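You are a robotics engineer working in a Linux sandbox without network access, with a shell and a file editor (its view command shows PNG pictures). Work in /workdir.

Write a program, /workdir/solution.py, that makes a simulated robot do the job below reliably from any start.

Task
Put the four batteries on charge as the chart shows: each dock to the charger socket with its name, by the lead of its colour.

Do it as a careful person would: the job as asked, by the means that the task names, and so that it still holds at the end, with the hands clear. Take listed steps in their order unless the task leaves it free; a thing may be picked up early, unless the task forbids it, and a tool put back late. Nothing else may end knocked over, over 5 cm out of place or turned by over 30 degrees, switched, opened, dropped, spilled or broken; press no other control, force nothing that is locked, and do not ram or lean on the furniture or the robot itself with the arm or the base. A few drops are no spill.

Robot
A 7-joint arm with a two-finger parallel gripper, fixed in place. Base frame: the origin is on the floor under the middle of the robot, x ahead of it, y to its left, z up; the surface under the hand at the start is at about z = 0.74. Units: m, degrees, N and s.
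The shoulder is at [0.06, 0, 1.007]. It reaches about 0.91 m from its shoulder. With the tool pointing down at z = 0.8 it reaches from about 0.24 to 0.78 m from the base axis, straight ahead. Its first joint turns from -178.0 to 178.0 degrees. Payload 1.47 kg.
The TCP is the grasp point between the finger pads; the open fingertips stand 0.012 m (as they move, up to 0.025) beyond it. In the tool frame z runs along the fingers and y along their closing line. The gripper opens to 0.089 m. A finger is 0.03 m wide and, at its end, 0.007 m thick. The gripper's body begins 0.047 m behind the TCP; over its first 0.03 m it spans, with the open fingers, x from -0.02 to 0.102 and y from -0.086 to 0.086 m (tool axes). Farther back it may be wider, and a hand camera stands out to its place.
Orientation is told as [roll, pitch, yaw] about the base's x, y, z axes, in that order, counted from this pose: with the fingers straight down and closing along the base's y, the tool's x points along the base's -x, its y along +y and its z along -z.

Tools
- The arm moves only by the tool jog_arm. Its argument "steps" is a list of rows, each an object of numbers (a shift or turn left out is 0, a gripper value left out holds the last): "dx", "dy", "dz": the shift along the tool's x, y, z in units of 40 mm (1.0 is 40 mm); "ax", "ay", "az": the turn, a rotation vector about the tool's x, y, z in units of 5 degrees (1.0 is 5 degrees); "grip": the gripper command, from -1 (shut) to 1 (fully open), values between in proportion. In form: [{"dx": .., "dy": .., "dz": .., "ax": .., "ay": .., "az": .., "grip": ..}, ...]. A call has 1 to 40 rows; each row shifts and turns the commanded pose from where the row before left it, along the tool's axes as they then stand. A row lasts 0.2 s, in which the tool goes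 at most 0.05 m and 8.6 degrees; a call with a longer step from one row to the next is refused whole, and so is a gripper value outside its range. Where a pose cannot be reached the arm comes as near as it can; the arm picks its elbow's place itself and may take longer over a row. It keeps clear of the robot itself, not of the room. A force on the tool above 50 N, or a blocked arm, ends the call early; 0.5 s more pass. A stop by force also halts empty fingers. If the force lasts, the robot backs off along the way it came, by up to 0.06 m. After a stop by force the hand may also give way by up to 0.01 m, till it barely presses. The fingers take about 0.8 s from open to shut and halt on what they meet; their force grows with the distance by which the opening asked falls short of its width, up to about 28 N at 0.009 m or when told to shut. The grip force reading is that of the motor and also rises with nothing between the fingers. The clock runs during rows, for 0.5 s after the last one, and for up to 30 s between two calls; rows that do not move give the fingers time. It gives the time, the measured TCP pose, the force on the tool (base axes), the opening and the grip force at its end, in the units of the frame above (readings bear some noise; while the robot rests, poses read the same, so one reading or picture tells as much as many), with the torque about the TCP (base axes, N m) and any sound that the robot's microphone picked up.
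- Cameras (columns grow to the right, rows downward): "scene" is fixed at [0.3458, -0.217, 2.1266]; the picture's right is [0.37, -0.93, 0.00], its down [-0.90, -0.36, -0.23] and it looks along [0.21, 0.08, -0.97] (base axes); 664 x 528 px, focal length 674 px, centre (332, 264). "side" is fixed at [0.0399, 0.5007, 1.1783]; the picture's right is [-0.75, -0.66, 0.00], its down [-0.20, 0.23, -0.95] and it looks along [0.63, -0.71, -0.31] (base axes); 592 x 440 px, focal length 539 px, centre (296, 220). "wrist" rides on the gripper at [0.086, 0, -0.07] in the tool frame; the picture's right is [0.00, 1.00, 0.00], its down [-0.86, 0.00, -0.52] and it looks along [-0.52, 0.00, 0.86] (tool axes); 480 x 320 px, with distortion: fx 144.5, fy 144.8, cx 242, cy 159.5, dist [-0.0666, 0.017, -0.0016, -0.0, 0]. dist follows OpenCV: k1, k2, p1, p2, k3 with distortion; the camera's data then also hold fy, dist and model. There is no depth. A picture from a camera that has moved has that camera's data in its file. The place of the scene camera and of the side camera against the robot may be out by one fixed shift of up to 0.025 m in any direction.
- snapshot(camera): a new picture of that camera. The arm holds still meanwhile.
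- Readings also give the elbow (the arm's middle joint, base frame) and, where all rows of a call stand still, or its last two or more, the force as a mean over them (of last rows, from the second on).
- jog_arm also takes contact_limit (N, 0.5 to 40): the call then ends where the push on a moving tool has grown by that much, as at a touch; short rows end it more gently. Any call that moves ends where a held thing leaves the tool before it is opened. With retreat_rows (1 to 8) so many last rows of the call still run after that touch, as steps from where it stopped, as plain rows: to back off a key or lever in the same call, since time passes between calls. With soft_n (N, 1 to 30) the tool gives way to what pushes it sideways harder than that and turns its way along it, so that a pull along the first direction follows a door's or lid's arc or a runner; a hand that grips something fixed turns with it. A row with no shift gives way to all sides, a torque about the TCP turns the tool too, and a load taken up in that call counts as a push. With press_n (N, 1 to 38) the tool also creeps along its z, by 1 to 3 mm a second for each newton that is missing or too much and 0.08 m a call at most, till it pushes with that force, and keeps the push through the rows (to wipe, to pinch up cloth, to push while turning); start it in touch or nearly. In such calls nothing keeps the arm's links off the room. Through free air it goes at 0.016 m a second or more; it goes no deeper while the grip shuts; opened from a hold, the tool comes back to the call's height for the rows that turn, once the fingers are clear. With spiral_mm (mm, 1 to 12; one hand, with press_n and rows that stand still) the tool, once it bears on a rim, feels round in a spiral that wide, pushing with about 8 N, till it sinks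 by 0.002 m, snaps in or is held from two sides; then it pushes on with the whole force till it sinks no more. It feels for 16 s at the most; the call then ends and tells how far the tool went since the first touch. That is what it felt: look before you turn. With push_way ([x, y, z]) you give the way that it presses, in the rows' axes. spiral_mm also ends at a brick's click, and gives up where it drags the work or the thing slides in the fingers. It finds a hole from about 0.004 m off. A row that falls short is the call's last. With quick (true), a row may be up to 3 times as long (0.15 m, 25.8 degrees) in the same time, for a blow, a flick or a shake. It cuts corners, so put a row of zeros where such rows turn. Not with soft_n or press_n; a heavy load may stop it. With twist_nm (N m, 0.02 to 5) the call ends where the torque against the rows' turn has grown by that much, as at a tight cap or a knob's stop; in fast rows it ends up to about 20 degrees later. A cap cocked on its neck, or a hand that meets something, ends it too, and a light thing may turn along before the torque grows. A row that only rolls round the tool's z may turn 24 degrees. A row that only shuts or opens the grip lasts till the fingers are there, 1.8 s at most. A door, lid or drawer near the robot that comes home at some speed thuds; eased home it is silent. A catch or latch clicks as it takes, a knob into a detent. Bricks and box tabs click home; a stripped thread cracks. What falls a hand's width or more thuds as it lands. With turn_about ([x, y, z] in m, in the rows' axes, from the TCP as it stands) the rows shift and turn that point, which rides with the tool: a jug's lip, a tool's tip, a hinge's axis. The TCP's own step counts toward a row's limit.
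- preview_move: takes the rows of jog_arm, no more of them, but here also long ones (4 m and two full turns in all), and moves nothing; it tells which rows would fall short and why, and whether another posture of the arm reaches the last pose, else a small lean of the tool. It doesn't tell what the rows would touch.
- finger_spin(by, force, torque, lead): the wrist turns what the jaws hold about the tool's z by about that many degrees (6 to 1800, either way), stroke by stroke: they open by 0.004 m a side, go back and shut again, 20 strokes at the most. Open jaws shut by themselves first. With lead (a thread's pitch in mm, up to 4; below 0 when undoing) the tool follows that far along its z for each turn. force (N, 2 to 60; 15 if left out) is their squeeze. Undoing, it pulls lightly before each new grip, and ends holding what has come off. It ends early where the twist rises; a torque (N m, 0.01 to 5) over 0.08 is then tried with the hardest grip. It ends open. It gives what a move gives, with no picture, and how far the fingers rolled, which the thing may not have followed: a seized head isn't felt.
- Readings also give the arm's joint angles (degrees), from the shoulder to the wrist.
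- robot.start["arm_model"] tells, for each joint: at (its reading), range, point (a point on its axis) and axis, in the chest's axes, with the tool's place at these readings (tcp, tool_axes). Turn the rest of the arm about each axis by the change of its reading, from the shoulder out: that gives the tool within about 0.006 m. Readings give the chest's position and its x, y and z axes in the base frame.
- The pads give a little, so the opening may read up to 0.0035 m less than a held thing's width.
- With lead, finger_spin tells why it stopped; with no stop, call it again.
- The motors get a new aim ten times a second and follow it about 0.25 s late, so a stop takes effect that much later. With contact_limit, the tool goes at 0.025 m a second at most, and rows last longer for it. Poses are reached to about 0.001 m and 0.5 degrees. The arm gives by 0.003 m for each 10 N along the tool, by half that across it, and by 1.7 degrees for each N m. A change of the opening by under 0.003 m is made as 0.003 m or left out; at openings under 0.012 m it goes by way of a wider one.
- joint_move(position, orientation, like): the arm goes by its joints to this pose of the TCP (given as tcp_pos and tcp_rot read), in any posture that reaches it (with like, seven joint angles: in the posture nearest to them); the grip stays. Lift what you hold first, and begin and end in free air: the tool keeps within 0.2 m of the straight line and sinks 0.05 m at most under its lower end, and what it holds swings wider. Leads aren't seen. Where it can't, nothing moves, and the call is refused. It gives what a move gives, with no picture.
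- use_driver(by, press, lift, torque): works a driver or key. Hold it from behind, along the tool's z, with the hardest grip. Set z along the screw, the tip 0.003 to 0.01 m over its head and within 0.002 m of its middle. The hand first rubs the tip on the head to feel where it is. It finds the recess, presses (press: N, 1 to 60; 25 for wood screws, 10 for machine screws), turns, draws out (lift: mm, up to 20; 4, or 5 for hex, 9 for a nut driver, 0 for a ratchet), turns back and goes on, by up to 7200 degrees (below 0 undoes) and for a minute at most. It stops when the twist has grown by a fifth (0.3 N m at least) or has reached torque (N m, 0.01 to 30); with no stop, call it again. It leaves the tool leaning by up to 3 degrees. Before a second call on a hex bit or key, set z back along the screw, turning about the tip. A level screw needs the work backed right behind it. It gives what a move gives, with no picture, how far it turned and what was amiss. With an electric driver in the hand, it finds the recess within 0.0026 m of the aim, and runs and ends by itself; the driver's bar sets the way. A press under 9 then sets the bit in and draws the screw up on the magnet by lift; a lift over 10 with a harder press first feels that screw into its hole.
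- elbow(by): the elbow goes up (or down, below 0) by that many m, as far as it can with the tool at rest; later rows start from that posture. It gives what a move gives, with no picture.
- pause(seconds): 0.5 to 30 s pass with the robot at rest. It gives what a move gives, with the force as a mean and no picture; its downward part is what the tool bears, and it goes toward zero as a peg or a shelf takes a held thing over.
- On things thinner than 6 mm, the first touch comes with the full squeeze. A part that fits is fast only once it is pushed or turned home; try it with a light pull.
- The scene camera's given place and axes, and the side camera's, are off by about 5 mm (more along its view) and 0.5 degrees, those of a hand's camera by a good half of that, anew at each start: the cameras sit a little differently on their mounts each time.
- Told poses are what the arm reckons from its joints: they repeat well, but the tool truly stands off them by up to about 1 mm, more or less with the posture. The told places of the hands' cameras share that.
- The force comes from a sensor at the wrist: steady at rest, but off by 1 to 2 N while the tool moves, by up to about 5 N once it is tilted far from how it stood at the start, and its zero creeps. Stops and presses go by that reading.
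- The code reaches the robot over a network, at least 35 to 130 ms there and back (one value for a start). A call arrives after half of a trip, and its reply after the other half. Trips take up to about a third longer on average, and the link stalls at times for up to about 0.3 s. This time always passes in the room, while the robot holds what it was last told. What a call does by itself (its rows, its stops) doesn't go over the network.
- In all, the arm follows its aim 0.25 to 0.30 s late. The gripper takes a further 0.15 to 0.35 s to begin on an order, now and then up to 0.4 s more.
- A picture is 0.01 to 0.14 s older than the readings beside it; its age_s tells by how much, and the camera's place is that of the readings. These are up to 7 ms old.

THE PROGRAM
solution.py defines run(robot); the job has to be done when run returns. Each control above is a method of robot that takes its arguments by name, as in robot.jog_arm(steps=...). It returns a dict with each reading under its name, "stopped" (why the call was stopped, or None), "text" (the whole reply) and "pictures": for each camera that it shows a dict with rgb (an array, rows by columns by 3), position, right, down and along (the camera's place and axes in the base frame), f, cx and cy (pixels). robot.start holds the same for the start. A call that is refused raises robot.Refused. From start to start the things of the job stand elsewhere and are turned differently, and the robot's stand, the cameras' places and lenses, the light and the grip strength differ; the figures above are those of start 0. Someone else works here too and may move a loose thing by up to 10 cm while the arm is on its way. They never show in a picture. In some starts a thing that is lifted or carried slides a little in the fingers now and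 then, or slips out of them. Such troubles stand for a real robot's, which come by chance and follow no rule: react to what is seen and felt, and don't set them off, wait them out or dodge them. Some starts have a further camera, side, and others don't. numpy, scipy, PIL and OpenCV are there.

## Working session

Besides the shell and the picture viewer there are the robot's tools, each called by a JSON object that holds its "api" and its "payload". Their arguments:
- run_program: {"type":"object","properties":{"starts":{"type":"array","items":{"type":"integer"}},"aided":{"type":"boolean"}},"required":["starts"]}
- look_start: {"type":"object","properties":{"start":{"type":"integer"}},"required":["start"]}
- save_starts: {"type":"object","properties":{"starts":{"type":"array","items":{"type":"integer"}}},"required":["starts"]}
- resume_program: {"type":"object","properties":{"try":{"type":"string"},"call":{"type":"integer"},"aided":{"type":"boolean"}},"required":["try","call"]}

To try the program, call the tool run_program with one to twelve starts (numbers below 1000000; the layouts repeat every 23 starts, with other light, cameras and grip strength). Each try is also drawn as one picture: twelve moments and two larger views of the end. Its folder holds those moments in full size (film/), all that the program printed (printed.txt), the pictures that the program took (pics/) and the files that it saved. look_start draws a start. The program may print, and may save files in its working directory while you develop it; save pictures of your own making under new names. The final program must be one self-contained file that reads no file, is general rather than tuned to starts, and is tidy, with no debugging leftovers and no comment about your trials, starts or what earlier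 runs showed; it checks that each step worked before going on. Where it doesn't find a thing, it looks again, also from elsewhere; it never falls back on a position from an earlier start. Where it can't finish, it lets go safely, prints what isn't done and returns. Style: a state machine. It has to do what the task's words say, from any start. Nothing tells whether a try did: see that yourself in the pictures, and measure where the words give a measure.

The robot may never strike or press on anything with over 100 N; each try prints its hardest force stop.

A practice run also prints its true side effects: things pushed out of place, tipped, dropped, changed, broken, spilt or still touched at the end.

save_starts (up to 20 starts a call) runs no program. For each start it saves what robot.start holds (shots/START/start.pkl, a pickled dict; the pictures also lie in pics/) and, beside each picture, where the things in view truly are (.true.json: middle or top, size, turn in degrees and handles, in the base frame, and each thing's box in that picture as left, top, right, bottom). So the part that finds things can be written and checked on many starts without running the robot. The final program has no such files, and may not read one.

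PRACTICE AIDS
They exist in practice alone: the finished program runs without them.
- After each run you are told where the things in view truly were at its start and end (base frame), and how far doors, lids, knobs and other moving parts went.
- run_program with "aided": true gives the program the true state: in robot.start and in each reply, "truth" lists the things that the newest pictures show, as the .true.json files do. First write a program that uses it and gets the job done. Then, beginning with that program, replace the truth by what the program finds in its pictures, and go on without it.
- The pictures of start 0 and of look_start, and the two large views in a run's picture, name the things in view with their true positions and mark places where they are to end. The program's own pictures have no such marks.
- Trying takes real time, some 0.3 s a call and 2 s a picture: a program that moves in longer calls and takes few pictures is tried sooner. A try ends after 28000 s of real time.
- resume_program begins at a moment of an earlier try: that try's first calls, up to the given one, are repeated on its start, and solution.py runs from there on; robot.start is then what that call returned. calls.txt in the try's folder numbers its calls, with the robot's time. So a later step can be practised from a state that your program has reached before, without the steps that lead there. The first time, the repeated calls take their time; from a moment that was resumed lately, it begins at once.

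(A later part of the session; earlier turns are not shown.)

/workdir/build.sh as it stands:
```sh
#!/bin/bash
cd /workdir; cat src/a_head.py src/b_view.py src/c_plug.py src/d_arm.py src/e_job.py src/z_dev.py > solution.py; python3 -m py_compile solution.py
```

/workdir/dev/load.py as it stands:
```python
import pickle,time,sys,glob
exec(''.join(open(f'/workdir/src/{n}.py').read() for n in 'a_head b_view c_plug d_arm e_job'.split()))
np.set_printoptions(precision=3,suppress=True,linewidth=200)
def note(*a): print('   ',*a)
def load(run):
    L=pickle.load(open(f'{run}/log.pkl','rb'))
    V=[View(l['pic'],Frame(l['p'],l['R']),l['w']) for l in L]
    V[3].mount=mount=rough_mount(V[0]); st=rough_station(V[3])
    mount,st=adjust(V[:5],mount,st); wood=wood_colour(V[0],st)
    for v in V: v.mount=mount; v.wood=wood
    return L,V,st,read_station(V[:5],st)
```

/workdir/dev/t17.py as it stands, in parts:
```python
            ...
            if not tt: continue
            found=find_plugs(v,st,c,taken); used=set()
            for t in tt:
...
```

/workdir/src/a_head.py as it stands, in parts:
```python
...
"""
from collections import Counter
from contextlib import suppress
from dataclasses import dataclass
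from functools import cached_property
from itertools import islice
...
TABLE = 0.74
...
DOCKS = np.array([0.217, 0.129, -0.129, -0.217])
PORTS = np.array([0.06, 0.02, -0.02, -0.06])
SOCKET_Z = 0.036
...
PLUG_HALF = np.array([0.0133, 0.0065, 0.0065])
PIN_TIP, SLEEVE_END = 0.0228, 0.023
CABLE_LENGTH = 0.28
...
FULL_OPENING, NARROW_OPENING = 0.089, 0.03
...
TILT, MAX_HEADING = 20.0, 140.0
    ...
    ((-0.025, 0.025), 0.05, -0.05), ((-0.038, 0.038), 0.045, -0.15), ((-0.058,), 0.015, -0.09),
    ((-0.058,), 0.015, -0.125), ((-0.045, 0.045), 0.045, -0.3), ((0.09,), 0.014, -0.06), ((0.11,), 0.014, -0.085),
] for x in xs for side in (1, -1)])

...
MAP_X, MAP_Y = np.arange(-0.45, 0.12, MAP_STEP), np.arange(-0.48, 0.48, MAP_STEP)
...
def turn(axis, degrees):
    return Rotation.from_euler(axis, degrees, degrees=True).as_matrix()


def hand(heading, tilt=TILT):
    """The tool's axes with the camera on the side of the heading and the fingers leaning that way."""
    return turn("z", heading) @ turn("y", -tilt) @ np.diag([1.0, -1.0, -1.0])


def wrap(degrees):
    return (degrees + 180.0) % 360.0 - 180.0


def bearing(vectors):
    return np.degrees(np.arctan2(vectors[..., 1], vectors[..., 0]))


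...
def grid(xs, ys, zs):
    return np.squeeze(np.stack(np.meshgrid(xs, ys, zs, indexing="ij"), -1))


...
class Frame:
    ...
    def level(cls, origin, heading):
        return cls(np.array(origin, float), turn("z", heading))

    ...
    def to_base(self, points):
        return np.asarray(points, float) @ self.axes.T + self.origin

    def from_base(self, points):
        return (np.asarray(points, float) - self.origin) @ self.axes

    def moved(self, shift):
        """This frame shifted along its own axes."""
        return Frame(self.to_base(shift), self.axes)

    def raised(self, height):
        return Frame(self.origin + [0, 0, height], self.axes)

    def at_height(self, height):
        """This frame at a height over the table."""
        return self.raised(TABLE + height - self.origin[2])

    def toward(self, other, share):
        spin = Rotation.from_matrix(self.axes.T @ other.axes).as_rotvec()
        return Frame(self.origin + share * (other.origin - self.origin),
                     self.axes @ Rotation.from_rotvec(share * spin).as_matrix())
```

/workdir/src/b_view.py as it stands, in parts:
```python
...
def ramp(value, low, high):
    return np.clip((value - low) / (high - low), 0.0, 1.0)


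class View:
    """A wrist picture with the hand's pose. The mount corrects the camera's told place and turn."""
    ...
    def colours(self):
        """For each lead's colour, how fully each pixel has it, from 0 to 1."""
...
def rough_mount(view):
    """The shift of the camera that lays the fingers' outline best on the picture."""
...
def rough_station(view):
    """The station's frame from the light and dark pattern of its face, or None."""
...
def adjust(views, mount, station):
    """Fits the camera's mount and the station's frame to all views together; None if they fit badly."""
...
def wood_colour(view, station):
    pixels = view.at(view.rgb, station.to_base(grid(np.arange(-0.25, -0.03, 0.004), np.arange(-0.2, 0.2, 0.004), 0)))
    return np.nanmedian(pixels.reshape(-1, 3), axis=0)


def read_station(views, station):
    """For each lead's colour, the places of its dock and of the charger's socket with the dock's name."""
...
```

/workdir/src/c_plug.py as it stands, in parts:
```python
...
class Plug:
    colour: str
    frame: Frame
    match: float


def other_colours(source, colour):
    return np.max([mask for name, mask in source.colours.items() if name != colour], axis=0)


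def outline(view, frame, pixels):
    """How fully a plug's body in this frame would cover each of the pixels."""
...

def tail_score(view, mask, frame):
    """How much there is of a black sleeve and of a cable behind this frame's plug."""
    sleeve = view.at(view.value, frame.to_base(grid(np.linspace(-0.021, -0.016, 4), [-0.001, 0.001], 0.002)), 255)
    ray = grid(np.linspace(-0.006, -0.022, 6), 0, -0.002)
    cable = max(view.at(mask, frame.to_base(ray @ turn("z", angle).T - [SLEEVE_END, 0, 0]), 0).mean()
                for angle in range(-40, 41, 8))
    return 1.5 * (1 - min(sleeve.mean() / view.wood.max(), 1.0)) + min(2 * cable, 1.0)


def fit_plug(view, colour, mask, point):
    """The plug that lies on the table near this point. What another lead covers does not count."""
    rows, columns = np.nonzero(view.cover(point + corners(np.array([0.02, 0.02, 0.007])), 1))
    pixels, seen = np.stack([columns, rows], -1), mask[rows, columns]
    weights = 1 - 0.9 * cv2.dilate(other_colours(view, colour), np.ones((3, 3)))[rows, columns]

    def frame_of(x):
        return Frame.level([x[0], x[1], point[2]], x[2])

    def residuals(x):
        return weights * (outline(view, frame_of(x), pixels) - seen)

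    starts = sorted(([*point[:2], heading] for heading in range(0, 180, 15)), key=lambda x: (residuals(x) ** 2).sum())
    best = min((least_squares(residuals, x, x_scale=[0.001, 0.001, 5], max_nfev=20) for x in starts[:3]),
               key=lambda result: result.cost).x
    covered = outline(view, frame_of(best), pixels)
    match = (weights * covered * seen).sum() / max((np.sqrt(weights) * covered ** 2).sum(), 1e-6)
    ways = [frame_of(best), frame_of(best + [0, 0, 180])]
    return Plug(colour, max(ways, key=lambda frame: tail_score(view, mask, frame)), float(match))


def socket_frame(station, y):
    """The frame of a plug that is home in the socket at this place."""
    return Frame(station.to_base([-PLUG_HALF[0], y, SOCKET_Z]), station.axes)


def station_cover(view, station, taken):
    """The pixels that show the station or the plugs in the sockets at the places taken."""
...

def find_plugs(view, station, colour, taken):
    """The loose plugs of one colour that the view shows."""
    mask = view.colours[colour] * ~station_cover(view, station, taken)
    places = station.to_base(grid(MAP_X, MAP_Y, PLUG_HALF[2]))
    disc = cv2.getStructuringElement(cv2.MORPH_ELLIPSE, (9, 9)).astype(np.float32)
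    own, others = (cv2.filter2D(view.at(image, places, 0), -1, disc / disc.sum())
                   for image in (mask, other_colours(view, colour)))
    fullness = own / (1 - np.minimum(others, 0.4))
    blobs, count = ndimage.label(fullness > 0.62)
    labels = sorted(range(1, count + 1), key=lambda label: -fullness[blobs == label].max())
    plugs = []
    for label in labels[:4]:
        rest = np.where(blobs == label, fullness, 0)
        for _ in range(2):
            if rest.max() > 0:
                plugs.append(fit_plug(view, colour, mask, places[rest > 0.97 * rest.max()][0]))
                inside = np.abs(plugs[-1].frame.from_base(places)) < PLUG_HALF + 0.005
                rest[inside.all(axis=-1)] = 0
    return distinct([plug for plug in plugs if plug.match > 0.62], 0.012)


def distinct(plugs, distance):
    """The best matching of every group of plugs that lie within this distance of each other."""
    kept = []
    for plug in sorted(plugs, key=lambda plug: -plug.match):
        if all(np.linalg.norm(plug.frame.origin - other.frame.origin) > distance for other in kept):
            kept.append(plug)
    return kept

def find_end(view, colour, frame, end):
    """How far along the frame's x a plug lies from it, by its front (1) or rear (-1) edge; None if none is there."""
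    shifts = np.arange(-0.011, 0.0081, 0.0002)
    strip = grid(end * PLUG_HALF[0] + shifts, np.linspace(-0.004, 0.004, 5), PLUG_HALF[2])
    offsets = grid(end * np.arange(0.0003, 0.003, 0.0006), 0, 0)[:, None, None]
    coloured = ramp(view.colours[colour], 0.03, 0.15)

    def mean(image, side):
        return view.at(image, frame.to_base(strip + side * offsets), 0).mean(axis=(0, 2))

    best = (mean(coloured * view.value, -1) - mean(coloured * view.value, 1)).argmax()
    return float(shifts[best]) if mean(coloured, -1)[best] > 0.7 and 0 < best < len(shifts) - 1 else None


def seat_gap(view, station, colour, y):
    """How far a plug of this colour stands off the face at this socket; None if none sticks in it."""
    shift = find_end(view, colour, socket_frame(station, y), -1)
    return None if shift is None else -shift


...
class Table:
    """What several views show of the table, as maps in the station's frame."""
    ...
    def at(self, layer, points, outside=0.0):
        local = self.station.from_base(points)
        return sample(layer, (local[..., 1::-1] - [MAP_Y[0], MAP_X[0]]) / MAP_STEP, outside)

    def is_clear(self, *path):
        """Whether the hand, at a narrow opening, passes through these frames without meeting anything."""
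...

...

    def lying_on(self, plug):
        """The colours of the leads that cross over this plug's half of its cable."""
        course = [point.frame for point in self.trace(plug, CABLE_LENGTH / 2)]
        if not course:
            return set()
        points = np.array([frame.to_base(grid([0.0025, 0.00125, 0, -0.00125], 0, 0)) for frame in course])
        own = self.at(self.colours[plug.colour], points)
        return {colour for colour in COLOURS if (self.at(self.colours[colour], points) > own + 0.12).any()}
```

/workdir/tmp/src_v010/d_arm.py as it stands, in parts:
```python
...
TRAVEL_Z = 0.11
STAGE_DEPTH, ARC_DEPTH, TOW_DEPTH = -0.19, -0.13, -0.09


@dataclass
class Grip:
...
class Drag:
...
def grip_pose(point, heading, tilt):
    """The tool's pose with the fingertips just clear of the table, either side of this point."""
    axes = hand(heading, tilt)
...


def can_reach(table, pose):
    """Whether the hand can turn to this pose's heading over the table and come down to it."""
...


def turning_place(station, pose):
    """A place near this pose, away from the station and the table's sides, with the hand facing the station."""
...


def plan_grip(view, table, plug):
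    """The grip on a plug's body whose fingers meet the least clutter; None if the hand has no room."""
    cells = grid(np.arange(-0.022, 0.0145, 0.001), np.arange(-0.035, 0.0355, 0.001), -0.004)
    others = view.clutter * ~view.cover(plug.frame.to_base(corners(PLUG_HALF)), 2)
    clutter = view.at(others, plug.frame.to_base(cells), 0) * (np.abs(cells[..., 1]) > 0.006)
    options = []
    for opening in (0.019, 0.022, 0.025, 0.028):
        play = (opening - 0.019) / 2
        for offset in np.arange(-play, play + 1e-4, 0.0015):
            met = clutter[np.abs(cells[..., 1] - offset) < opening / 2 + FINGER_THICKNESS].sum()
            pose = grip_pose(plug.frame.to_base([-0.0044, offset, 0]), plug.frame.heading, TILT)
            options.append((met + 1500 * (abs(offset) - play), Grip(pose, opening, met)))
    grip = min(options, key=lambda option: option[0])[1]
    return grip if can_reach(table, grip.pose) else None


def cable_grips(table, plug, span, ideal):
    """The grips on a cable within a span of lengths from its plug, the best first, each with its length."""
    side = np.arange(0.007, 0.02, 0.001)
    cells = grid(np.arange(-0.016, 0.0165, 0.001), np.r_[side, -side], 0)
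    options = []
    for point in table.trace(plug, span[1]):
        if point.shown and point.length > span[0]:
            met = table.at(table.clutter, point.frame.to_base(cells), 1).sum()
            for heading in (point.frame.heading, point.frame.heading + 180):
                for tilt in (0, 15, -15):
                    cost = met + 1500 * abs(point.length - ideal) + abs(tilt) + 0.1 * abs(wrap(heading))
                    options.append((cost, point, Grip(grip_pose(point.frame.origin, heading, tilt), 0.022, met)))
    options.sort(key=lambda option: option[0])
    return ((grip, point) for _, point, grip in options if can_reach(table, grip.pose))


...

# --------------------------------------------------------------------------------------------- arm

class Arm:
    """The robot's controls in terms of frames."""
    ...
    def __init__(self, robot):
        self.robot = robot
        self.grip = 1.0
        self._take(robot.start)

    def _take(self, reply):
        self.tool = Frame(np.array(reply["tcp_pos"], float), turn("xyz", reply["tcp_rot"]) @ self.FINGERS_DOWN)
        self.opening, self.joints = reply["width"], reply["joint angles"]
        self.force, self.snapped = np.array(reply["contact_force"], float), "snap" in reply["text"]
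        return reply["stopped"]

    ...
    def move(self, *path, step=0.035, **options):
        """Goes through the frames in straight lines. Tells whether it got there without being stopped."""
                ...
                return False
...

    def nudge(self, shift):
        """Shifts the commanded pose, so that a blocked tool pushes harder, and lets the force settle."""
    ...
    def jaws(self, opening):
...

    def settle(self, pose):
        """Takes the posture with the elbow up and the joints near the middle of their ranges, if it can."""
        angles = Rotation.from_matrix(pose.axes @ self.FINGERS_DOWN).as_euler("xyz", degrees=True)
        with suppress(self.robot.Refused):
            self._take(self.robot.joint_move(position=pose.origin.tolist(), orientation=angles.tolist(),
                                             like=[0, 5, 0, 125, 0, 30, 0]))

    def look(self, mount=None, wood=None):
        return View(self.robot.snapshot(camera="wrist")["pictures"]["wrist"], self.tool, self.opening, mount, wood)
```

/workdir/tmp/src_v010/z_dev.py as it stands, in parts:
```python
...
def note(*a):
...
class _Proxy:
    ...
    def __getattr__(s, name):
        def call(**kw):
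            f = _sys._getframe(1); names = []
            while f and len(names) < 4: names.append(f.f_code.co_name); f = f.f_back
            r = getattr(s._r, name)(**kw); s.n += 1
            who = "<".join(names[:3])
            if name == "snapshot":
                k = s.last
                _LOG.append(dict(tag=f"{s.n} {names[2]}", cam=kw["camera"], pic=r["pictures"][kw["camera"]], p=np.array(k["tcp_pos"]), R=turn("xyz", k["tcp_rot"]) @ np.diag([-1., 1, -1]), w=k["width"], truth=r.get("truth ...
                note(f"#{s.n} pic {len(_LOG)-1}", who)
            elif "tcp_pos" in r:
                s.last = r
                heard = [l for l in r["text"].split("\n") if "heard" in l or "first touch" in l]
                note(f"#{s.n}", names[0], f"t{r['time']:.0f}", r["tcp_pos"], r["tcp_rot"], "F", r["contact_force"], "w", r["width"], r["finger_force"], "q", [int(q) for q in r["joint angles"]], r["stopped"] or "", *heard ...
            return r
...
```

View /workdir/tmp/sheet.png

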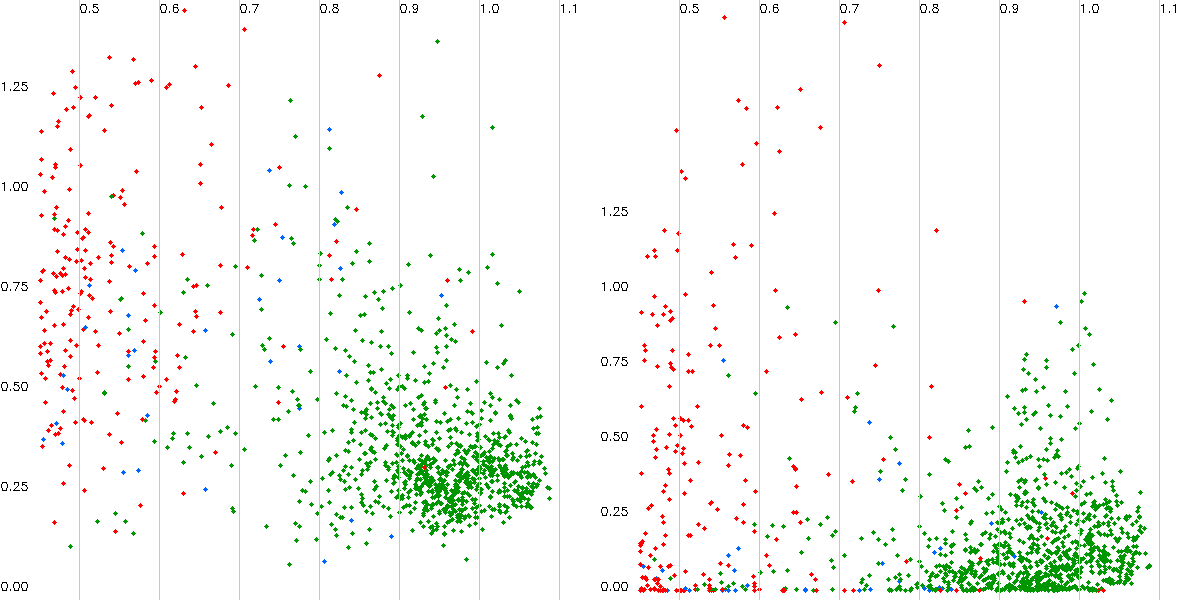

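```bash
cd /workdir && export OMP_NUM_THREADS=1 && python3 - <<'E'
p='src/a_head.py'; s=open(p).read()
s=s.replace('''from collections import Counter
from contextlib import suppress
from dataclasses import dataclass
''','''from contextlib import suppress
from dataclasses import dataclass, field
''')
s=s.replace('''    ((-0.058,), 0.015, -0.125), ((-0.045, 0.045), 0.045, -0.3), ((0.09,), 0.014, -0.06), ((0.11,), 0.014, -0.085),
''','''    ((-0.058,), 0.015, -0.125), ((-0.06, 0.06), 0.055, -0.22), ((-0.06, 0.06), 0.055, -0.3),
    ((0.09,), 0.014, -0.06), ((0.11,), 0.014, -0.085),
''')
open(p,'w').write(s)

p='src/c_plug.py'; s=open(p).read()
s=s.replace('''    frame: Frame
    match: float

''','''    frame: Frame
    match: float

    @property
    def sure(self):
        """Whether this is a plug, and not merely some piece of its lead."""
        return self.match > 0.64

''',1)
a=s.index('def tail_score'); b=s.index('def fit_plug')
s=s[:a]+'''def sleeve_light(view, frame):
    """How bright it is, against the table, where this frame's plug would have its black sleeve."""
    points = frame.to_base(grid(np.linspace(-0.021, -0.016, 4), [-0.001, 0.001], 0.002))
    return view.at(view.value, points, 255).mean() / view.wood.max()


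def tail_score(view, mask, frame):
    """How much there is of a sleeve and of a cable behind this frame's plug."""
    ray = grid(np.linspace(-0.006, -0.022, 6), 0, -0.002)
    cable = max(view.at(mask, frame.to_base(ray @ turn("z", angle).T - [SLEEVE_END, 0, 0]), 0).mean()
                for angle in range(-40, 41, 8))
    return min(2 * cable, 1.0) - 1.5 * min(sleeve_light(view, frame), 1.0)


'''+s[b:]
s=s.replace('''    ways = [frame_of(best), frame_of(best + [0, 0, 180])]
    return Plug(colour, max(ways, key=lambda frame: tail_score(view, mask, frame)), float(match))
''','''    frame = max(frame_of(best), frame_of(best + [0, 0, 180]), key=lambda way: tail_score(view, mask, way))
    return Plug(colour, frame, float(match - 0.2 * ramp(sleeve_light(view, frame), 0.4, 1.1)))
''')
a=s.index('def find_plugs'); b=s.index('def find_end')
s=s[:a]+'''def find_plugs(view, station, colour, taken):
    """The places in the view that look most like loose plugs of one colour, the best first."""
    mask = view.colours[colour] * ~station_cover(view, station, taken)
    places = station.to_base(grid(MAP_X, MAP_Y, PLUG_HALF[2]))
    disc = cv2.getStructuringElement(cv2.MORPH_ELLIPSE, (9, 9)).astype(np.float32)
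    own, others = (cv2.filter2D(view.at(image, places, 0), -1, disc / disc.sum())
                   for image in (mask, other_colours(view, colour)))
    fullness = own / (1 - np.minimum(others, 0.4))
    plugs = []
    while len(plugs) < 5 and fullness.max() > 0.25:
        peak = places[fullness > 0.97 * fullness.max()][0]
        plugs.append(fit_plug(view, colour, mask, peak))
        fullness[(np.abs(plugs[-1].frame.from_base(places)) < PLUG_HALF + 0.005).all(axis=-1)] = 0
        fullness[np.linalg.norm(places - peak, axis=-1) < 0.005] = 0
    return distinct(plugs)


def distinct(plugs):
    """The best matching of every group of plugs that overlap, the best first."""
    kept = []
    for plug in sorted(plugs, key=lambda plug: -plug.match):
        if all((np.abs(other.frame.from_base(plug.frame.origin)) > [0.022, 0.011, 1]).any() for other in kept):
            kept.append(plug)
    return kept


'''+s[b:]
s=s.replace('''    def lying_on(self, plug):''','''    def curl(self, plug):
        """How far the cable turns to the left on its way from this plug. It is positive for a lead's left plug."""
        headings = [plug.frame.heading] + [point.frame.heading for point in self.trace(plug, 0.6 * CABLE_LENGTH)]
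        return wrap(np.diff(headings)).sum()

    def lying_on(self, plug):''')
open(p,'w').write(s)

p='src/d_arm.py'; s=open(p).read()
s=s.replace('''STAGE_DEPTH, ARC_DEPTH, TOW_DEPTH = -0.19, -0.13, -0.09

''','''STAGE_DEPTH, ARC_DEPTH, TOW_DEPTH = -0.21, -0.15, -0.09
MAX_CLUTTER = 35.0


@dataclass
class Lead:
    """What is known of one lead. Its two sockets are places along the station's face, the right one first."""
    colour: str
    station: Frame
    sockets: list
    seated: set = field(default_factory=set)
    plugs: list = field(default_factory=list)
    setbacks: int = 0
    misses: int = 0
    jams: int = 0
    stagings: int = 0

    @property
    def open_sockets(self):
        return [y for y in self.sockets if y not in self.seated]

    @property
    def anchor(self):
        """Where the cable leaves the plug that is in a socket; None if the lead is loose."""
        return socket_frame(self.station, min(self.seated)).to_base([-SLEEVE_END, 0, 0]) if self.seated else None

    @property
    def places(self):
        """Where the loose plugs lie, in the station's frame."""
        return [self.station.from_base(plug.frame.origin)[:2] for plug in self.plugs]

    @property
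    def tolerance(self):
        """How much clutter the fingers may meet, which grows with each setback."""
        return MAX_CLUTTER + 10 * self.setbacks

    def winding(self, points, headings):
        """A loose plug's heading against the station, counted the way round that leaves no loop in the cable."""
        likely = 0.0
        if self.seated:
            side = 1 if self.sockets[0] in self.seated else -1
            likely = side * (side * (bearing(points - self.anchor) - self.station.heading) % 360 - 70)
        return likely + wrap(headings - self.station.heading - likely)

    def blocks(self, other):
        """Whether this lead is loose and has a plug where the other will pass or come to lie."""
        arc = [[x, y] for x in (0, 0.6 * ARC_DEPTH) for y in other.sockets] + [[ARC_DEPTH, np.mean(other.sockets)]]
        hull = cv2.convexHull(np.float32(other.places + arc))
        return self is not other and not self.seated and any(
            x > STAGE_DEPTH + 0.02 and cv2.pointPolygonTest(hull, (x, y), True) > -0.025 for x, y in self.places)

''')
a=s.index('def cable_grips'); b=s.index('# --------------------------------------------------------------------------------------------- arm')
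s=s[:a]+'''def cable_grips(table, plug, span, ideal, tolerance):
    """The grips on a cable within a span of lengths from its plug, the best first, each with its cable point."""
    side = np.arange(0.007, 0.02, 0.001)
    cells = grid(np.arange(-0.016, 0.0165, 0.001), np.r_[side, -side], 0)
    options = []
    for point in table.trace(plug, span[1]):
        met = table.at(table.clutter, point.frame.to_base(cells), 1).sum()
        if point.shown and point.length > span[0] and met < tolerance:
            for heading in (point.frame.heading, point.frame.heading + 180):
                for tilt in (0, 15, -15):
                    cost = met + 1000 * abs(point.length - ideal) + abs(tilt) + 0.1 * abs(wrap(heading))
                    options.append((cost, point, Grip(grip_pose(point.frame.origin, heading, tilt), 0.022, met)))
    options.sort(key=lambda option: option[0])
    return ((grip, point) for _, point, grip in options if can_reach(table, grip.pose))


def trail(ends, tails, start, goals):
    """Where ends on slack tails come to lie when the tails' common point is pulled from the start to each goal."""
    for share in np.linspace(0, 1, 12):
        offsets = ends - (start + share * (goals - start))
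        ends = ends - offsets * np.maximum(1 - tails / np.linalg.norm(offsets, axis=-1), 0)[..., None]
    return ends


def plan_drag(table, lead, plugs, span, ideal, depth, lane):
    """How to pull a lead by its cable so that these plugs trail to free places behind a depth; or None."""
    station, starts = table.station, np.array([plug.frame.origin for plug in plugs])
    goals = station.to_base(grid(np.arange(-0.38, -0.09, 0.015), np.arange(-0.2, 0.201, 0.02), 0)).reshape(-1, 1, 3)
    for grip, point in islice(cable_grips(table, plugs[0], span, ideal, lead.tolerance), 24):
        tails = np.array([point.length, CABLE_LENGTH - point.length])[:len(plugs)] + SLEEVE_END - 0.008
        ends = trail(starts, tails, point.frame.origin, goals)
        local, headings = station.from_base(ends), bearing((ends - goals).mean(axis=1))
        pulls = np.linalg.norm(goals[:, 0] - point.frame.origin, axis=1)
        crowding = table.crowding(lead.colour, np.hstack([ends, ends, (starts + ends) / 2, goals])).sum(axis=1)
        costs = (10 * crowding + 6 * pulls + 2 * np.abs(local[..., 1].mean(axis=1) - lane)
                 + (lead.winding(ends[:, 0], headings) / 90) ** 2)
        good = ((local[..., 0] < depth) & (np.abs(local[..., 1]) < 0.19)).all(axis=1)
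        good &= np.linalg.norm(ends - starts, axis=-1).max(axis=1) > 0.03
        if lead.seated:
            good &= np.linalg.norm(goals[:, 0] - lead.anchor, axis=1) < CABLE_LENGTH - point.length - 0.035
            costs += 1 - ramp(np.abs(wrap(headings - bearing(lead.anchor - goals[:, 0]))), 20, 50)
        for i in sorted(np.flatnonzero(good), key=lambda i: costs[i])[:30]:
            swing = wrap(headings[i] - bearing(starts.mean(axis=0) - point.frame.origin))
            heading = wrap(grip.pose.heading)
            spin = turn("z", np.clip(heading + np.clip(swing, -120, 120), -115, 115) - heading)
            goal = Frame(goals[i, 0] + spin @ (grip.pose.origin - point.frame.origin), spin @ grip.pose.axes)
            goal = goal.at_height(grip.pose.origin[2] - TABLE + 0.002)
            if table.is_clear(grip.pose, goal) and can_reach(table, goal):
                return Drag(grip, goal)
    return None


def free_place(table, lead, near):
    """A place on the table, not far from a point, where a plug can be laid down and taken up again."""
    places = table.station.to_base(grid(np.arange(-0.2, -0.07, 0.01), np.arange(-0.18, 0.181, 0.01), 0)).reshape(-1, 3)
    costs = 20 * table.crowding(lead.colour, places) + 5 * np.linalg.norm(places - near, axis=1)
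    if lead.seated:
        costs += 100 * (np.linalg.norm(places - lead.anchor, axis=1) > CABLE_LENGTH - 0.07)
    return places[costs.argmin()]


'''+s[b:]
s=s.replace('''        self.grip = 1.0
        self._take''','''        self.grip, self.snapped = 1.0, False
        self._take''')
s=s.replace('''        self.force, self.snapped = np.array(reply["contact_force"], float), "snap" in reply["text"]
''','''        self.force = np.array(reply["contact_force"], float)
        self.snapped |= "snap" in reply["text"]
''')
a=s.index('    def settle'); b=s.index('    def look')
s=s[:a]+'''    def settle(self, pose):
        """Takes the posture with the elbow up and the wrist unwound, if the arm has drifted from it and can."""
        if max(abs(self.joints[2]), abs(self.joints[4]) / 8, abs(self.joints[6]) / 8) > 12:
            angles = Rotation.from_matrix(pose.axes @ self.FINGERS_DOWN).as_euler("xyz", degrees=True)
            with suppress(self.robot.Refused):
                self._take(self.robot.joint_move(position=pose.origin.tolist(), orientation=angles.tolist(),
                                                 like=[float(bearing(pose.origin)), 5, 0, 125, 0, 30, 0]))

'''+s[b:]
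open(p,'w').write(s)

p='src/z_dev.py'; s=open(p).read()
s=s.replace('''"q", [int(q) for q in r["joint angles"]],''','''"q", [int(q) for q in r["joint angles"]] + [round(r["elbow"][1], 2)],''')
open(p,'w').write(s)
E
cat > src/e_job.py <<'E'
# --------------------------------------------------------------------------------------------- job

FIRST_LOOKS = [(0.5, 0.0, 0.96), (0.47, 0.08, 0.99), (0.47, -0.08, 0.99), (0.52, 0.0, 0.93)]
SURVEY_LOOKS = [(-0.19, 0.0, 0.17, 17), (-0.25, 0.0, 0.16, 0), (-0.16, -0.13, 0.13, 10), (-0.16, 0.13, 0.13, 10),
                (-0.25, 0.13, 0.14, 0), (-0.25, -0.13, 0.14, 0)]
AIMS = [(0, 0), (0, 0.004), (0, -0.004), (0.003, 0), (-0.003, 0),
        (0.003, 0.004), (-0.003, 0.004), (0.003, -0.004), (-0.003, -0.004)]
AIM_HIGH, PITCHES = 0.001, (3.5, 7.0, 0.0)
PUSH_STEP, RIM_DEPTH, RIM_FORCE, MAX_PUSH = 0.002, 0.0032, 15.0, 34.0
MAX_GAP, MAX_SLIDE, EDGE_BLOOM = 0.0025, 0.0022, 0.0014
MAX_SETBACKS, MAX_STAGINGS, MAX_SURVEYS = 14, 3, 80


class Job:
    """The state machine. Each state is a method that returns the next state, or None at the end.

    prepare -> find_station -> survey -> choose -> approach -> grasp -> carry -> insert -> verify -> survey
    choose and approach go to drag when a lead has to be pulled clear first, carry and insert go to put_down
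    when they fail, verify goes to reseat when a plug is not home, and survey ends by inspect -> finish.
    """

    def __init__(self, robot):
        self.arm = Arm(robot)
        self.mount = self.wood = self.station = None
        self.leads, self.views, self.table = [], [], None
        self.lead = self.socket = self.plug = self.grip = self.pull = None
        self.held = self.first_shift = None
        self.station_looks, self.surveys = iter(FIRST_LOOKS), 0

    # Helpers

    @property
    def taken(self):
        return [y for lead in self.leads for y in lead.seated]

    @property
    def todo(self):
        return [lead for lead in self.leads if lead.open_sockets and lead.setbacks < MAX_SETBACKS]

    def pose(self, x, y, z, tilt=TILT):
        """The tool facing the station, at a place in the station's frame."""
        return Frame(self.station.to_base([x, y, z]), hand(self.station.heading, tilt))

    def look(self):
        return self.arm.look(self.mount, self.wood)

    def travel(self, pose):
        """Goes to a pose over everything that lies on the table, turning the hand where there is room."""
        ends = [frame.at_height(max(frame.origin[2] - TABLE, TRAVEL_Z)) for frame in (self.arm.tool, pose)]
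        turns = [turning_place(self.station, end) for end in ends if abs(wrap(end.heading - self.station.heading)) > 5]
        return self.arm.move(ends[0], *turns, ends[1], pose)

    def in_the_way(self, lead):
        return [other for other in self.todo if other.stagings < MAX_STAGINGS and other.blocks(lead)]

    def covered(self, lead):
        """How many other loose leads lie on this one."""
        above = set().union(*(self.table.lying_on(plug) for plug in lead.plugs))
        return sum(other.colour in above for other in self.todo if other is not lead)

    def next_end(self, lead):
        """The plug and socket to join next: the end that leads the way there, and so that the cable gets no loop."""
        if lead.seated:
            return lead.plugs[0], lead.open_sockets[0]
        if len(lead.plugs) == 1:
            return lead.plugs[0], lead.sockets[int(self.table.curl(lead.plugs[0]) > 0)]
        plugs = sorted(lead.plugs, key=lambda plug: self.table.curl(plug) + 300 * plug.frame.origin[1])
        end = int(np.mean(lead.sockets) > np.mean(lead.places, axis=0)[1])
        return plugs[end], lead.sockets[end]

    def take(self, grip):
        """Comes down to a grip and shuts the jaws. Tells whether nothing was in the fingers' way."""
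        arm = self.arm
        arm.jaws(grip.opening)
        if not self.travel(grip.pose.raised(0.025)):
            return False
        rest = arm.force
        arm.move(grip.pose, contact_limit=4)
        if np.linalg.norm(arm.tool.origin - grip.pose.origin) > 0.0035 or np.linalg.norm(arm.force - rest) > 12:
            return False
        arm.jaws(0)
        return True

    def take_plug(self):
        """Takes the chosen plug by its body. Tells whether it is seen to sit in the fingers as it should."""
        self.first_shift = None
        if self.take(self.grip):
            self.held = self.plug.frame.from_base(self.arm.tool.origin) * [1, 0, 1]
            self.first_shift = self.held_shift()
        note("held", self.first_shift, self.arm.opening)
        return self.first_shift is not None and abs(self.first_shift - EDGE_BLOOM) < 1.5 * MAX_SLIDE

    def let_go(self):
        """Opens the jaws a little and draws the fingers straight out."""
        arm = self.arm
        arm.jaws(max(arm.opening + 0.01, 0.02) if arm.grip == -1 else arm.opening)
        arm.move(arm.tool.moved([0, 0, -0.04]))
        arm.jaws(NARROW_OPENING)
        self.held = None

    def setback(self):
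        self.lead.setbacks += 1
        return self.survey

    def held_shift(self):
        """How far the plug lies, along its length, from where it is thought to be held; None if it is not seen."""
        if not 0.011 < self.arm.opening < 0.0145:
            return None
        plug = Frame(self.arm.tool.origin, self.arm.tool.axes @ hand(0).T).moved(-self.held)
        return find_end(self.look(), self.lead.colour, plug, 1)

    def holding(self, plug):
        """The tool's pose that brings the held plug into this frame."""
        return Frame(plug.to_base(self.held), plug.axes @ hand(0))

    def aiming(self, back, side, up):
        """The tool's pose with the pin's tip at an offset from the socket's mouth.

        The pin points up a little, since the push turns it down in the fingers. Each jam changes by how much.
        """
        tip = self.station.to_base([-back, self.socket + side, SOCKET_Z + AIM_HIGH + up])
        axes = self.station.axes @ turn("y", -PITCHES[self.lead.jams % len(PITCHES)])
        return self.holding(Frame(tip, axes).moved([-PIN_TIP, 0, 0]))

    def push(self, entry):
        """Pushes on from the pose of first touch, and draws back unless it snaps. Tells "home", "rim" or "stuck"."""
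        arm, way = self.arm, self.station.axes[:, 0]
        arm.move(Frame(entry.origin - 0.003 * way, entry.axes), step=0.005)
        start, rest, pushed, outcome = arm.tool.origin, arm.force, 0.0, None
        arm.snapped = False
        trace = []  # dev
        while outcome is None:
            arm.nudge(PUSH_STEP * way)
            pushed += PUSH_STEP
            depth, force = (arm.tool.origin - entry.origin) @ way, (rest - arm.force) @ way
            trace.append(f"{depth * 1000:.1f}:{force:.0f}")  # dev
            if arm.snapped:
                outcome = "home"
            elif force > RIM_FORCE + 3 * self.lead.jams and depth < RIM_DEPTH:
                outcome = "rim"
            elif force > MAX_PUSH or pushed > 0.032:
                outcome = "stuck"
        note("push", self.lead.colour, self.socket, outcome, *trace, arm.force - rest)
        arm.nudge(way * ((arm.tool.origin - start) @ way - pushed if outcome == "home" else -pushed))
        return outcome

    def gap_before(self, lead, socket):
        """Goes before a socket and sees how far the lead's plug stands off the face; None if it is not there."""
        self.travel(self.pose(-0.1, socket, TRAVEL_Z))
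        gap = seat_gap(self.look(), self.station, lead.colour, socket)
        note("gap", lead.colour, socket, gap)
        return gap

    # States

    def prepare(self):
        """Turns the hand so that its camera is on the far side, by the way that unwinds the wrist."""
        arm = self.arm
        middle = np.array([0.42, np.clip(arm.tool.origin[1], -0.1, 0.1), 1.03])
        arm.move(Frame(middle, arm.tool.axes @ turn("z", -np.sign(arm.joints[6]) * 90)))
        first = Frame(np.array(FIRST_LOOKS[0]), hand(0, 25))
        arm.move(first)
        arm.settle(first)
        return self.find_station

    def find_station(self):
        """Finds the station, fits the camera's mount on it, and reads which socket belongs to which dock."""
        arm, place = self.arm, next(self.station_looks, None)
        if place is None:
            return self.finish
        arm.move(Frame(np.array(place), hand(0, 25)))
        arm.jaws(FULL_OPENING)
        views = [arm.look()]
        mount = views[0].mount = rough_mount(views[0])
        self.station = rough_station(views[0])
        if self.station is None:
            return self.find_station
        arm.move(self.pose(-0.14, place[1] / 4, 0.13, tilt=22))
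        views.append(arm.look(mount))
        arm.jaws(NARROW_OPENING)
        for y in (-0.12, 0, 0.12):
            arm.move(self.pose(-0.125, y + place[1] / 4, 0.07))
            views.append(arm.look(mount))
        fit = adjust(views, mount, rough_station(views[3]) or self.station)
        if fit is None:
            return self.find_station
        self.mount, self.station = fit
        self.wood = wood_colour(views[0], self.station)
        for view in views:
            view.wood = self.wood
        wiring = read_station(views, self.station)
        note("station", self.station.origin, self.station.heading, wiring)
        if wiring is None:
            return self.find_station
        self.leads = [Lead(colour, self.station, sorted(sockets)) for colour, sockets in wiring.items()]
        return self.survey

    def survey(self):
        """Maps the table and finds the loose plugs, from more places while some are missing."""
        self.surveys += 1
        self.travel(self.pose(*SURVEY_LOOKS[0]))
        self.arm.settle(self.pose(*SURVEY_LOOKS[0]))
        if not self.todo or self.surveys > MAX_SURVEYS:
            return self.inspect
        self.views, found = [], {lead.colour: [] for lead in self.todo}
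        for place in SURVEY_LOOKS:
            if self.views:
                self.travel(self.pose(*place))
            self.views.append(self.look())
            for lead in self.todo:
                found[lead.colour] += find_plugs(self.views[-1], self.station, lead.colour, self.taken)
                best = distinct(found[lead.colour])[:len(lead.open_sockets)]
                lead.plugs = [plug for plug in best if plug.sure] or best[:1]
            if len(self.views) > 1 and all(sum(plug.sure for plug in lead.plugs) == len(lead.open_sockets)
                                           for lead in self.todo):
                break
        self.table = Table(self.views, self.station, self.taken)
        note("survey", len(self.views), {l.colour: [(*self.station.from_base(p.frame.origin)[:2], p.frame.heading, p.match, self.table.curl(p)) for p in l.plugs] for l in self.todo})
        for lead in self.todo:
            for socket in lead.open_sockets:
                if seat_gap(self.views[0], self.station, lead.colour, socket) is not None:
                    self.lead, self.socket = lead, socket
                    return self.verify
        return self.choose

    def choose(self):
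        """Picks the next plug and socket, or a lead that has to be pulled out of the way first."""
        def rank(lead):
            return (lead.setbacks // 5, len(lead.open_sockets), len(self.in_the_way(lead)) + 1.5 * self.covered(lead),
                    -max(x for x, _ in lead.places))

        seen = [lead for lead in self.todo if lead.plugs]
        if not seen:
            for lead in self.todo:
                lead.setbacks += 5
            return self.survey
        lead = min(seen, key=rank)
        for other in sorted(self.in_the_way(lead), key=self.covered):
            other.stagings += 1
            self.pull = plan_drag(self.table, other, other.plugs, (0.06, 0.22), CABLE_LENGTH / 2, STAGE_DEPTH,
                                  np.mean(other.sockets))
            note("stage", other.colour, "for", lead.colour, self.pull is not None)
            if self.pull:
                self.lead = other
                return self.drag
        self.lead = lead
        self.plug, self.socket = self.next_end(lead)
        return self.approach

    def approach(self):
        """Looks at the chosen plug from near by and decides whether it can be taken as it lies."""
        lead = self.lead
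        x, y, _ = self.station.from_base(self.plug.frame.origin)
        share = ramp(x, -0.24, -0.12)
        near, far = self.pose(min(x - 0.04 - 0.025 * share, -0.07), y, 0.085, TILT * share), self.pose(*SURVEY_LOOKS[0])
        poses = (near.toward(far, step) for step in np.arange(0, 1, 0.05))
        self.travel(next((pose for pose in poses if self.table.is_clear(pose)), far))
        view = self.look()
        found = [plug for plug in find_plugs(view, self.station, lead.colour, self.taken)
                 if plug.sure and np.linalg.norm(plug.frame.origin - self.plug.frame.origin) < 0.015]
        if not found and self.plug.sure and lead.misses == 0:
            note("approach: not found", lead.colour)
            lead.misses += 1
            return self.setback()
        self.table, self.grip = Table(self.views + [view], self.station, self.taken), None
        if found:
            self.plug = min(found, key=lambda plug: np.linalg.norm(plug.frame.origin - self.plug.frame.origin))
            self.grip = plan_grip(view, self.table, self.plug)
        winding = lead.winding(self.plug.frame.origin, self.plug.frame.heading)
        note("approach", lead.colour, self.socket, self.station.from_base(self.plug.frame.origin)[:2], "winding", winding, self.plug.match, self.grip and (self.grip.clutter, self.grip.opening))
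        if (self.grip and self.grip.clutter < lead.tolerance and lead.misses < 2
                and (abs(winding) < 180 or lead.setbacks > 3)):
            return self.grasp
        self.pull = plan_drag(self.table, lead, [self.plug], (0.02, 0.15), 0.035, TOW_DEPTH, self.socket)
        note("tow", self.pull is not None)
        if self.pull is None:
            return self.grasp if self.grip else self.setback()
        lead.setbacks += 1
        return self.drag

    def drag(self):
        """Takes a lead by its cable and pulls it along the table."""
        arm, pull = self.arm, self.pull
        note("drag", self.lead.colour, self.station.from_base(pull.grip.pose.origin), pull.grip.pose.heading, pull.grip.clutter, "to", self.station.from_base(pull.goal.origin), pull.goal.heading)
        taken = self.take(pull.grip) and 0.0008 < arm.opening < 0.0062
        note("taken", taken, arm.opening)
        if taken:
            self.lead.misses = 0
            arm.move(arm.tool.raised(0.016), pull.goal.raised(0.016), contact_limit=5)
            arm.move(arm.tool.at_height(pull.goal.origin[2] - TABLE), contact_limit=4)
        self.let_go()
        return self.survey if taken else self.setback()

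    def grasp(self):
        """Takes the plug from the table."""
        if self.take_plug():
            self.lead.misses = 0
            return self.carry
        self.lead.misses += 1
        self.let_go()
        return self.setback()

    def carry(self):
        """Brings the plug before its socket and checks that it has not slid in the fingers."""
        arm = self.arm
        lifted, before = arm.tool.at_height(0.085), self.aiming(0.03, 0, 0.025)
        turned = turning_place(self.station, lifted.toward(before, 0.35).at_height(0.085))
        arrived = arm.move(lifted, turned, before, self.aiming(0.01, 0, 0), contact_limit=7)
        shift = self.held_shift()
        note("carried", arrived, shift, arm.opening)
        firm = shift is not None and abs(shift - self.first_shift) < MAX_SLIDE
        return self.insert if arrived and firm else self.put_down

    def insert(self):
        """Pushes the plug home, aiming a little to the sides when its pin meets the socket's rim."""
        for side, up in AIMS:
            outcome = self.push(self.aiming(0, side, up))
            if outcome == "home":
                self.lead.seated.add(self.socket)
                self.let_go()
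                return self.verify
            if outcome == "stuck" or self.arm.opening < 0.011:
                break
        self.arm.move(self.aiming(0.03, side, up), contact_limit=20)
        self.lead.jams += 1
        return self.put_down

    def put_down(self):
        """Lays the plug on a free place, so that it can be taken anew."""
        arm = self.arm
        if arm.opening > 0.002:
            place = free_place(self.table, self.lead, arm.tool.origin)
            goal = self.holding(Frame(place + [0, 0, PLUG_HALF[2]], self.station.axes))
            arm.move(turning_place(self.station, arm.tool.at_height(0.085)), goal.at_height(0.085), contact_limit=7)
            arm.move(arm.tool.at_height(goal.origin[2] - TABLE), contact_limit=3)
        note("put down", self.lead.colour)
        self.let_go()
        return self.setback()

    def verify(self):
        """Looks whether the plug is home. It counts as such only if it has also been heard to snap in."""
        gap = self.gap_before(self.lead, self.socket)
        if gap is not None and gap < MAX_GAP and self.socket in self.lead.seated:
            return self.survey
        self.lead.seated.discard(self.socket)
        if gap is None:
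            return self.setback()
        self.plug = Plug(self.lead.colour, socket_frame(self.station, self.socket).moved([-gap, 0, 0]), 1.0)
        return self.reseat

    def reseat(self):
        """Takes a plug that sticks in its socket without being home, to draw it back and push it in anew."""
        pose = grip_pose(self.plug.frame.to_base([GRIP_BACK, 0, 0]), self.station.heading, TILT)
        self.grip = Grip(pose.raised(SOCKET_Z - PLUG_HALF[2]), 0.022, 0.0)
        self.lead.setbacks += 1
        if self.take_plug():
            return self.insert
        self.let_go()
        return self.survey

    def inspect(self):
        """Looks at every plug that was put in once more, and from close by at those that do not seem home."""
        def home(gap):
            return gap is not None and gap < MAX_GAP

        gaps = {}
        for sockets in (DOCKS[:2], PORTS, DOCKS[2:]):
            self.travel(self.pose(-0.1, sockets.mean(), TRAVEL_Z))
            view = self.look()
            gaps |= {y: seat_gap(view, self.station, lead.colour, y)
                     for lead in self.leads for y in lead.seated if y in sockets}
        note("inspect", gaps)
        for lead in self.leads:
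            lead.seated = {y for y in lead.seated if home(gaps[y]) or home(self.gap_before(lead, y))}
        return self.survey if self.todo and self.surveys <= MAX_SURVEYS else self.finish

    def finish(self):
        """Takes the empty hand away and tells what is not done."""
        if not self.leads:
            print("Not done: the charging station could not be found or read, so no dock is connected.")
            return None
        if self.held is not None:
            self.put_down()
        self.travel(self.pose(-0.22, 0, 0.22))
        missing = ", ".join(lead.colour for lead in self.leads if lead.open_sockets)
        print(f"Not done: these leads are not connected: {missing}." if missing else "All four docks are connected.")
        return None


def run(robot):
    job = Job(robot)
    state = job.prepare
    while state:
        try:
            state = state()
        except robot.Refused as refusal:
            print(f"The robot refused a move: {refusal}")
            state = None if state == job.finish else job.finish
E
sed -i 's/^MAX_CLUTTER = 35.0/MAX_CLUTTER, GRIP_BACK = 35.0, -0.0044/; s/plug.frame.to_base(\[-0.0044, offset, 0\])/plug.frame.to_base([GRIP_BACK, offset, 0])/' src/d_arm.py
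./build.sh && sed -i 's/found=find_plugs(v,st,c,taken); used/found=[f for f in find_plugs(v,st,c,taken) if f.sure]; used/' dev/t17.py && python3 dev/t17.py runs/010_start0 runs/010_start4 runs/010_start9 | cut -c1-260 | grep -v "miss green"
```

```text
010_start0 24 113 verify false yellow [-0.297 -0.189  0.006] 0.67
010_start4 9 34 approach miss red [-0.229 -0.013  0.006] d 0.28 tilt 90
010_start4 9 34 approach false blue [-0.321  0.164  0.006] 0.82
010_start4 12 49 approach false blue [-0.26   0.161  0.006] 0.66
010_start4 18 79 approach miss red [-0.229 -0.013  0.006] d 0.27 tilt 90
010_start4 18 79 approach false blue [-0.255  0.161  0.006] 0.68
010_start9 34 150 verify false green [-0.172  0.079  0.006] 0.66
010_start9 66 266 verify false green [-0.25   0.262  0.006] 0.7
010_start9 68 270 survey false yellow [-0.062 -0.06   0.006] 0.67
010_start9 95 392 survey false green [-0.178 -0.26   0.006] 0.71
010_start9 101 413 survey false green [-0.198 -0.283  0.006] 0.65
010_start9 108 435 survey false green [-0.199 -0.282  0.006] 0.66
[(('blue', 'false'), 3), (('blue', 'hit'), 42), (('green', 'false'), 5), (('green', 'hit'), 123), (('green', 'miss'), 40), (('red', 'hit'), 86), (('red', 'miss'), 2), (('yellow', 'false'), 2), (('yellow', 'hit'), 77)]
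near 48 [[-1.913 -1.348 -0.245  1.333  1.689]
 [-1.986 -1.675  0.327  1.428  1.532]
 [-2.887 -1.974  0.131  1.697  2.274]
 [ 0.762  0.847  1.032  1.073  1.078]]
far 280 [[-3.229 -2.71  -0.433  2.199  2.811]
 [-2.487 -1.956  0.108  1.628  2.31 ]
 [-8.597 -5.324  0.43   4.232 16.018]
 [ 0.659  0.702  0.937  1.063  1.083]]
```

```bash
cd /workdir && export OMP_NUM_THREADS=1 && cat > dev/plan.py <<'E'
# offline check of choose/plan on recorded survey views
exec(open('dev/load.py').read())
cal=pickle.load(open('tmp/cal.pkl','rb'))
for s in range(12):
    L=[l for l in pickle.load(open(f'runs/006_start{s}/log.pkl','rb')) if l['cam']=='wrist']
    m,o,h,w=cal[s]; V=[View(l['pic'],Frame(l['p'],l['R']),l['w'],m,w) for l in L]
    class R: start=dict(tcp_pos=[0,0,0],tcp_rot=[0,0,0],width=0,contact_force=[0,0,0],text='',stopped=None,**{'joint angles':[0]*7})
    j=Job(R); j.station=st=Frame.level(o,h); W=dict(red=(0.217,0.06),blue=(0.129,-0.02),yellow=(-0.129,0.02),green=(-0.217,-0.06))
    j.leads=[Lead(c,st,sorted(y)) for c,y in W.items()]
    j.table=Table([V[7],V[0]],st,[])
    for l in j.leads: l.plugs=[p for p in find_plugs(V[7],st,l.colour,[]) if p.sure][:2]
    print(s,{l.colour:[(int(p.frame.heading),int(j.table.curl(p))) for p in sorted(l.plugs,key=lambda p:p.frame.origin[1])] for l in j.leads})
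    t=time.time(); n=j.choose(); print('    ',n.__name__,j.lead.colour,j.socket,round(time.time()-t,2))
    if j.pull: print('     ',st.from_base(j.pull.grip.pose.origin),round(j.pull.grip.pose.heading),round(j.pull.grip.clutter),'->',st.from_base(j.pull.goal.origin),round(j.pull.goal.heading))
E
python3 dev/plan.py
```

```text
0 {'red': [(21, -18), (20, 84)], 'blue': [(15, -108), (15, 78)], 'yellow': [(0, -102), (3, 102)], 'green': [(-19, -84), (-17, 42)]}
    stage green for blue True
     drag green None 0.08
      [-0.238  0.106  0.027] -56 1 -> [-0.365  0.04   0.029] -33
1 {'red': [(-7, -90), (-5, 96)], 'blue': [(19, 90)], 'yellow': [(-7, -90), (-7, 96)], 'green': [(-7, -96), (-3, 96)]}
    stage red for yellow True
     drag red None 0.07
      [-0.289 -0.012  0.027] 6 3 -> [-0.365 -0.     0.029] 9
2 {'red': [(-9, 30), (-10, 84)], 'blue': [(-12, -96), (-15, 96)], 'yellow': [(-9, -96), (-11, 96)], 'green': [(34, -96), (34, 90)]}
    stage red for yellow True
     drag red None 0.07
      [-0.259 -0.004  0.026] 7 1 -> [-0.38   0.12   0.028] -10
3 {'red': [(17, -90), (16, 96)], 'blue': [(15, -96), (9, 90)], 'yellow': [(14, -102), (16, 102)], 'green': [(-9, -96), (-12, 96)]}
    stage green for blue True
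     drag green None 0.08
      [-0.213 -0.009  0.026] -46 0 -> [-0.335  0.18   0.028] -84
4 {'red': [(-20, -96), (-20, 90)], 'blue': [(-3, -84), (0, 6)], 'yellow': [(28, -90), (27, 102)], 'green': [(-16, -108), (-15, 89)]}
    stage red for yellow True
     drag red None 0.08
      [-0.23   0.045  0.026] 10 6 -> [-0.365  0.08   0.028] 19
5 {'red': [(-23, -24), (-24, 60)], 'blue': [(4, -96), (7, 84)], 'yellow': [(5, -102), (6, 102)], 'green': [(29, 6), (32, 54)]}
    stage red for yellow True
     drag red None 0.07
      [-0.2    0.015  0.026] -13 0 -> [-0.38   0.12   0.028] -8
6 {'red': [(18, -90), (17, 90)], 'blue': [(-33, -96), (-35, 96)], 'yellow': [(-20, -78), (-21, 48)], 'green': [(-17, -96), (-14, 90)]}
    stage green for blue True
     drag green None 0.08
      [-0.261  0.066  0.027] -54 1 -> [-0.365  0.06   0.029] -47
7 {'red': [(-4, -90), (-3, 84)], 'blue': [(10, -96), (8, 84)], 'yellow': [(21, -96), (20, 108)], 'green': [(33, -84), (34, 84)]}
    stage yellow for green True
     drag yellow None 0.09
      [-0.313 -0.201  0.026] 62 3 -> [-0.335 -0.     0.028] 0
8 {'red': [(6, 18), (6, -6)], 'blue': [(-1, -90), (-2, 90)], 'yellow': [(14, -102), (14, 102)], 'green': [(-12, -90), (-12, 96)]}
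    stage green for blue True
     drag green None 0.08
      [-0.212  0.034  0.027] -43 1 -> [-0.35   0.16   0.029] -66
9 {'red': [(12, -48), (12, 0)], 'blue': [(-27, -90), (-21, 84)], 'yellow': [(-46, -108), (-30, 66)], 'green': [(14, -96), (12, 96)]}
    stage green for blue True
     drag green None 0.07
      [-0.236 -0.013  0.026] -40 6 -> [-0.38   0.06   0.028] -67
10 {'red': [(26, -90), (28, 90)], 'blue': [(21, -96), (22, 78)], 'yellow': [(18, -102), (18, 102)], 'green': [(-13, -96), (-11, 96)]}
    stage green for blue True
     drag green None 0.08
      [-0.26   0.078  0.026] -50 0 -> [-0.365  0.04   0.028] -37
11 {'red': [(25, -96), (28, 90)], 'blue': [(2, -90), (-1, 90)], 'yellow': [(-27, -96), (-30, 95)], 'green': [(22, -90), (20, 90)]}
    stage green for blue True
     drag green None 0.08
      [-0.218 -0.033  0.027] 47 3 -> [-0.38   0.2    0.029] -6
```

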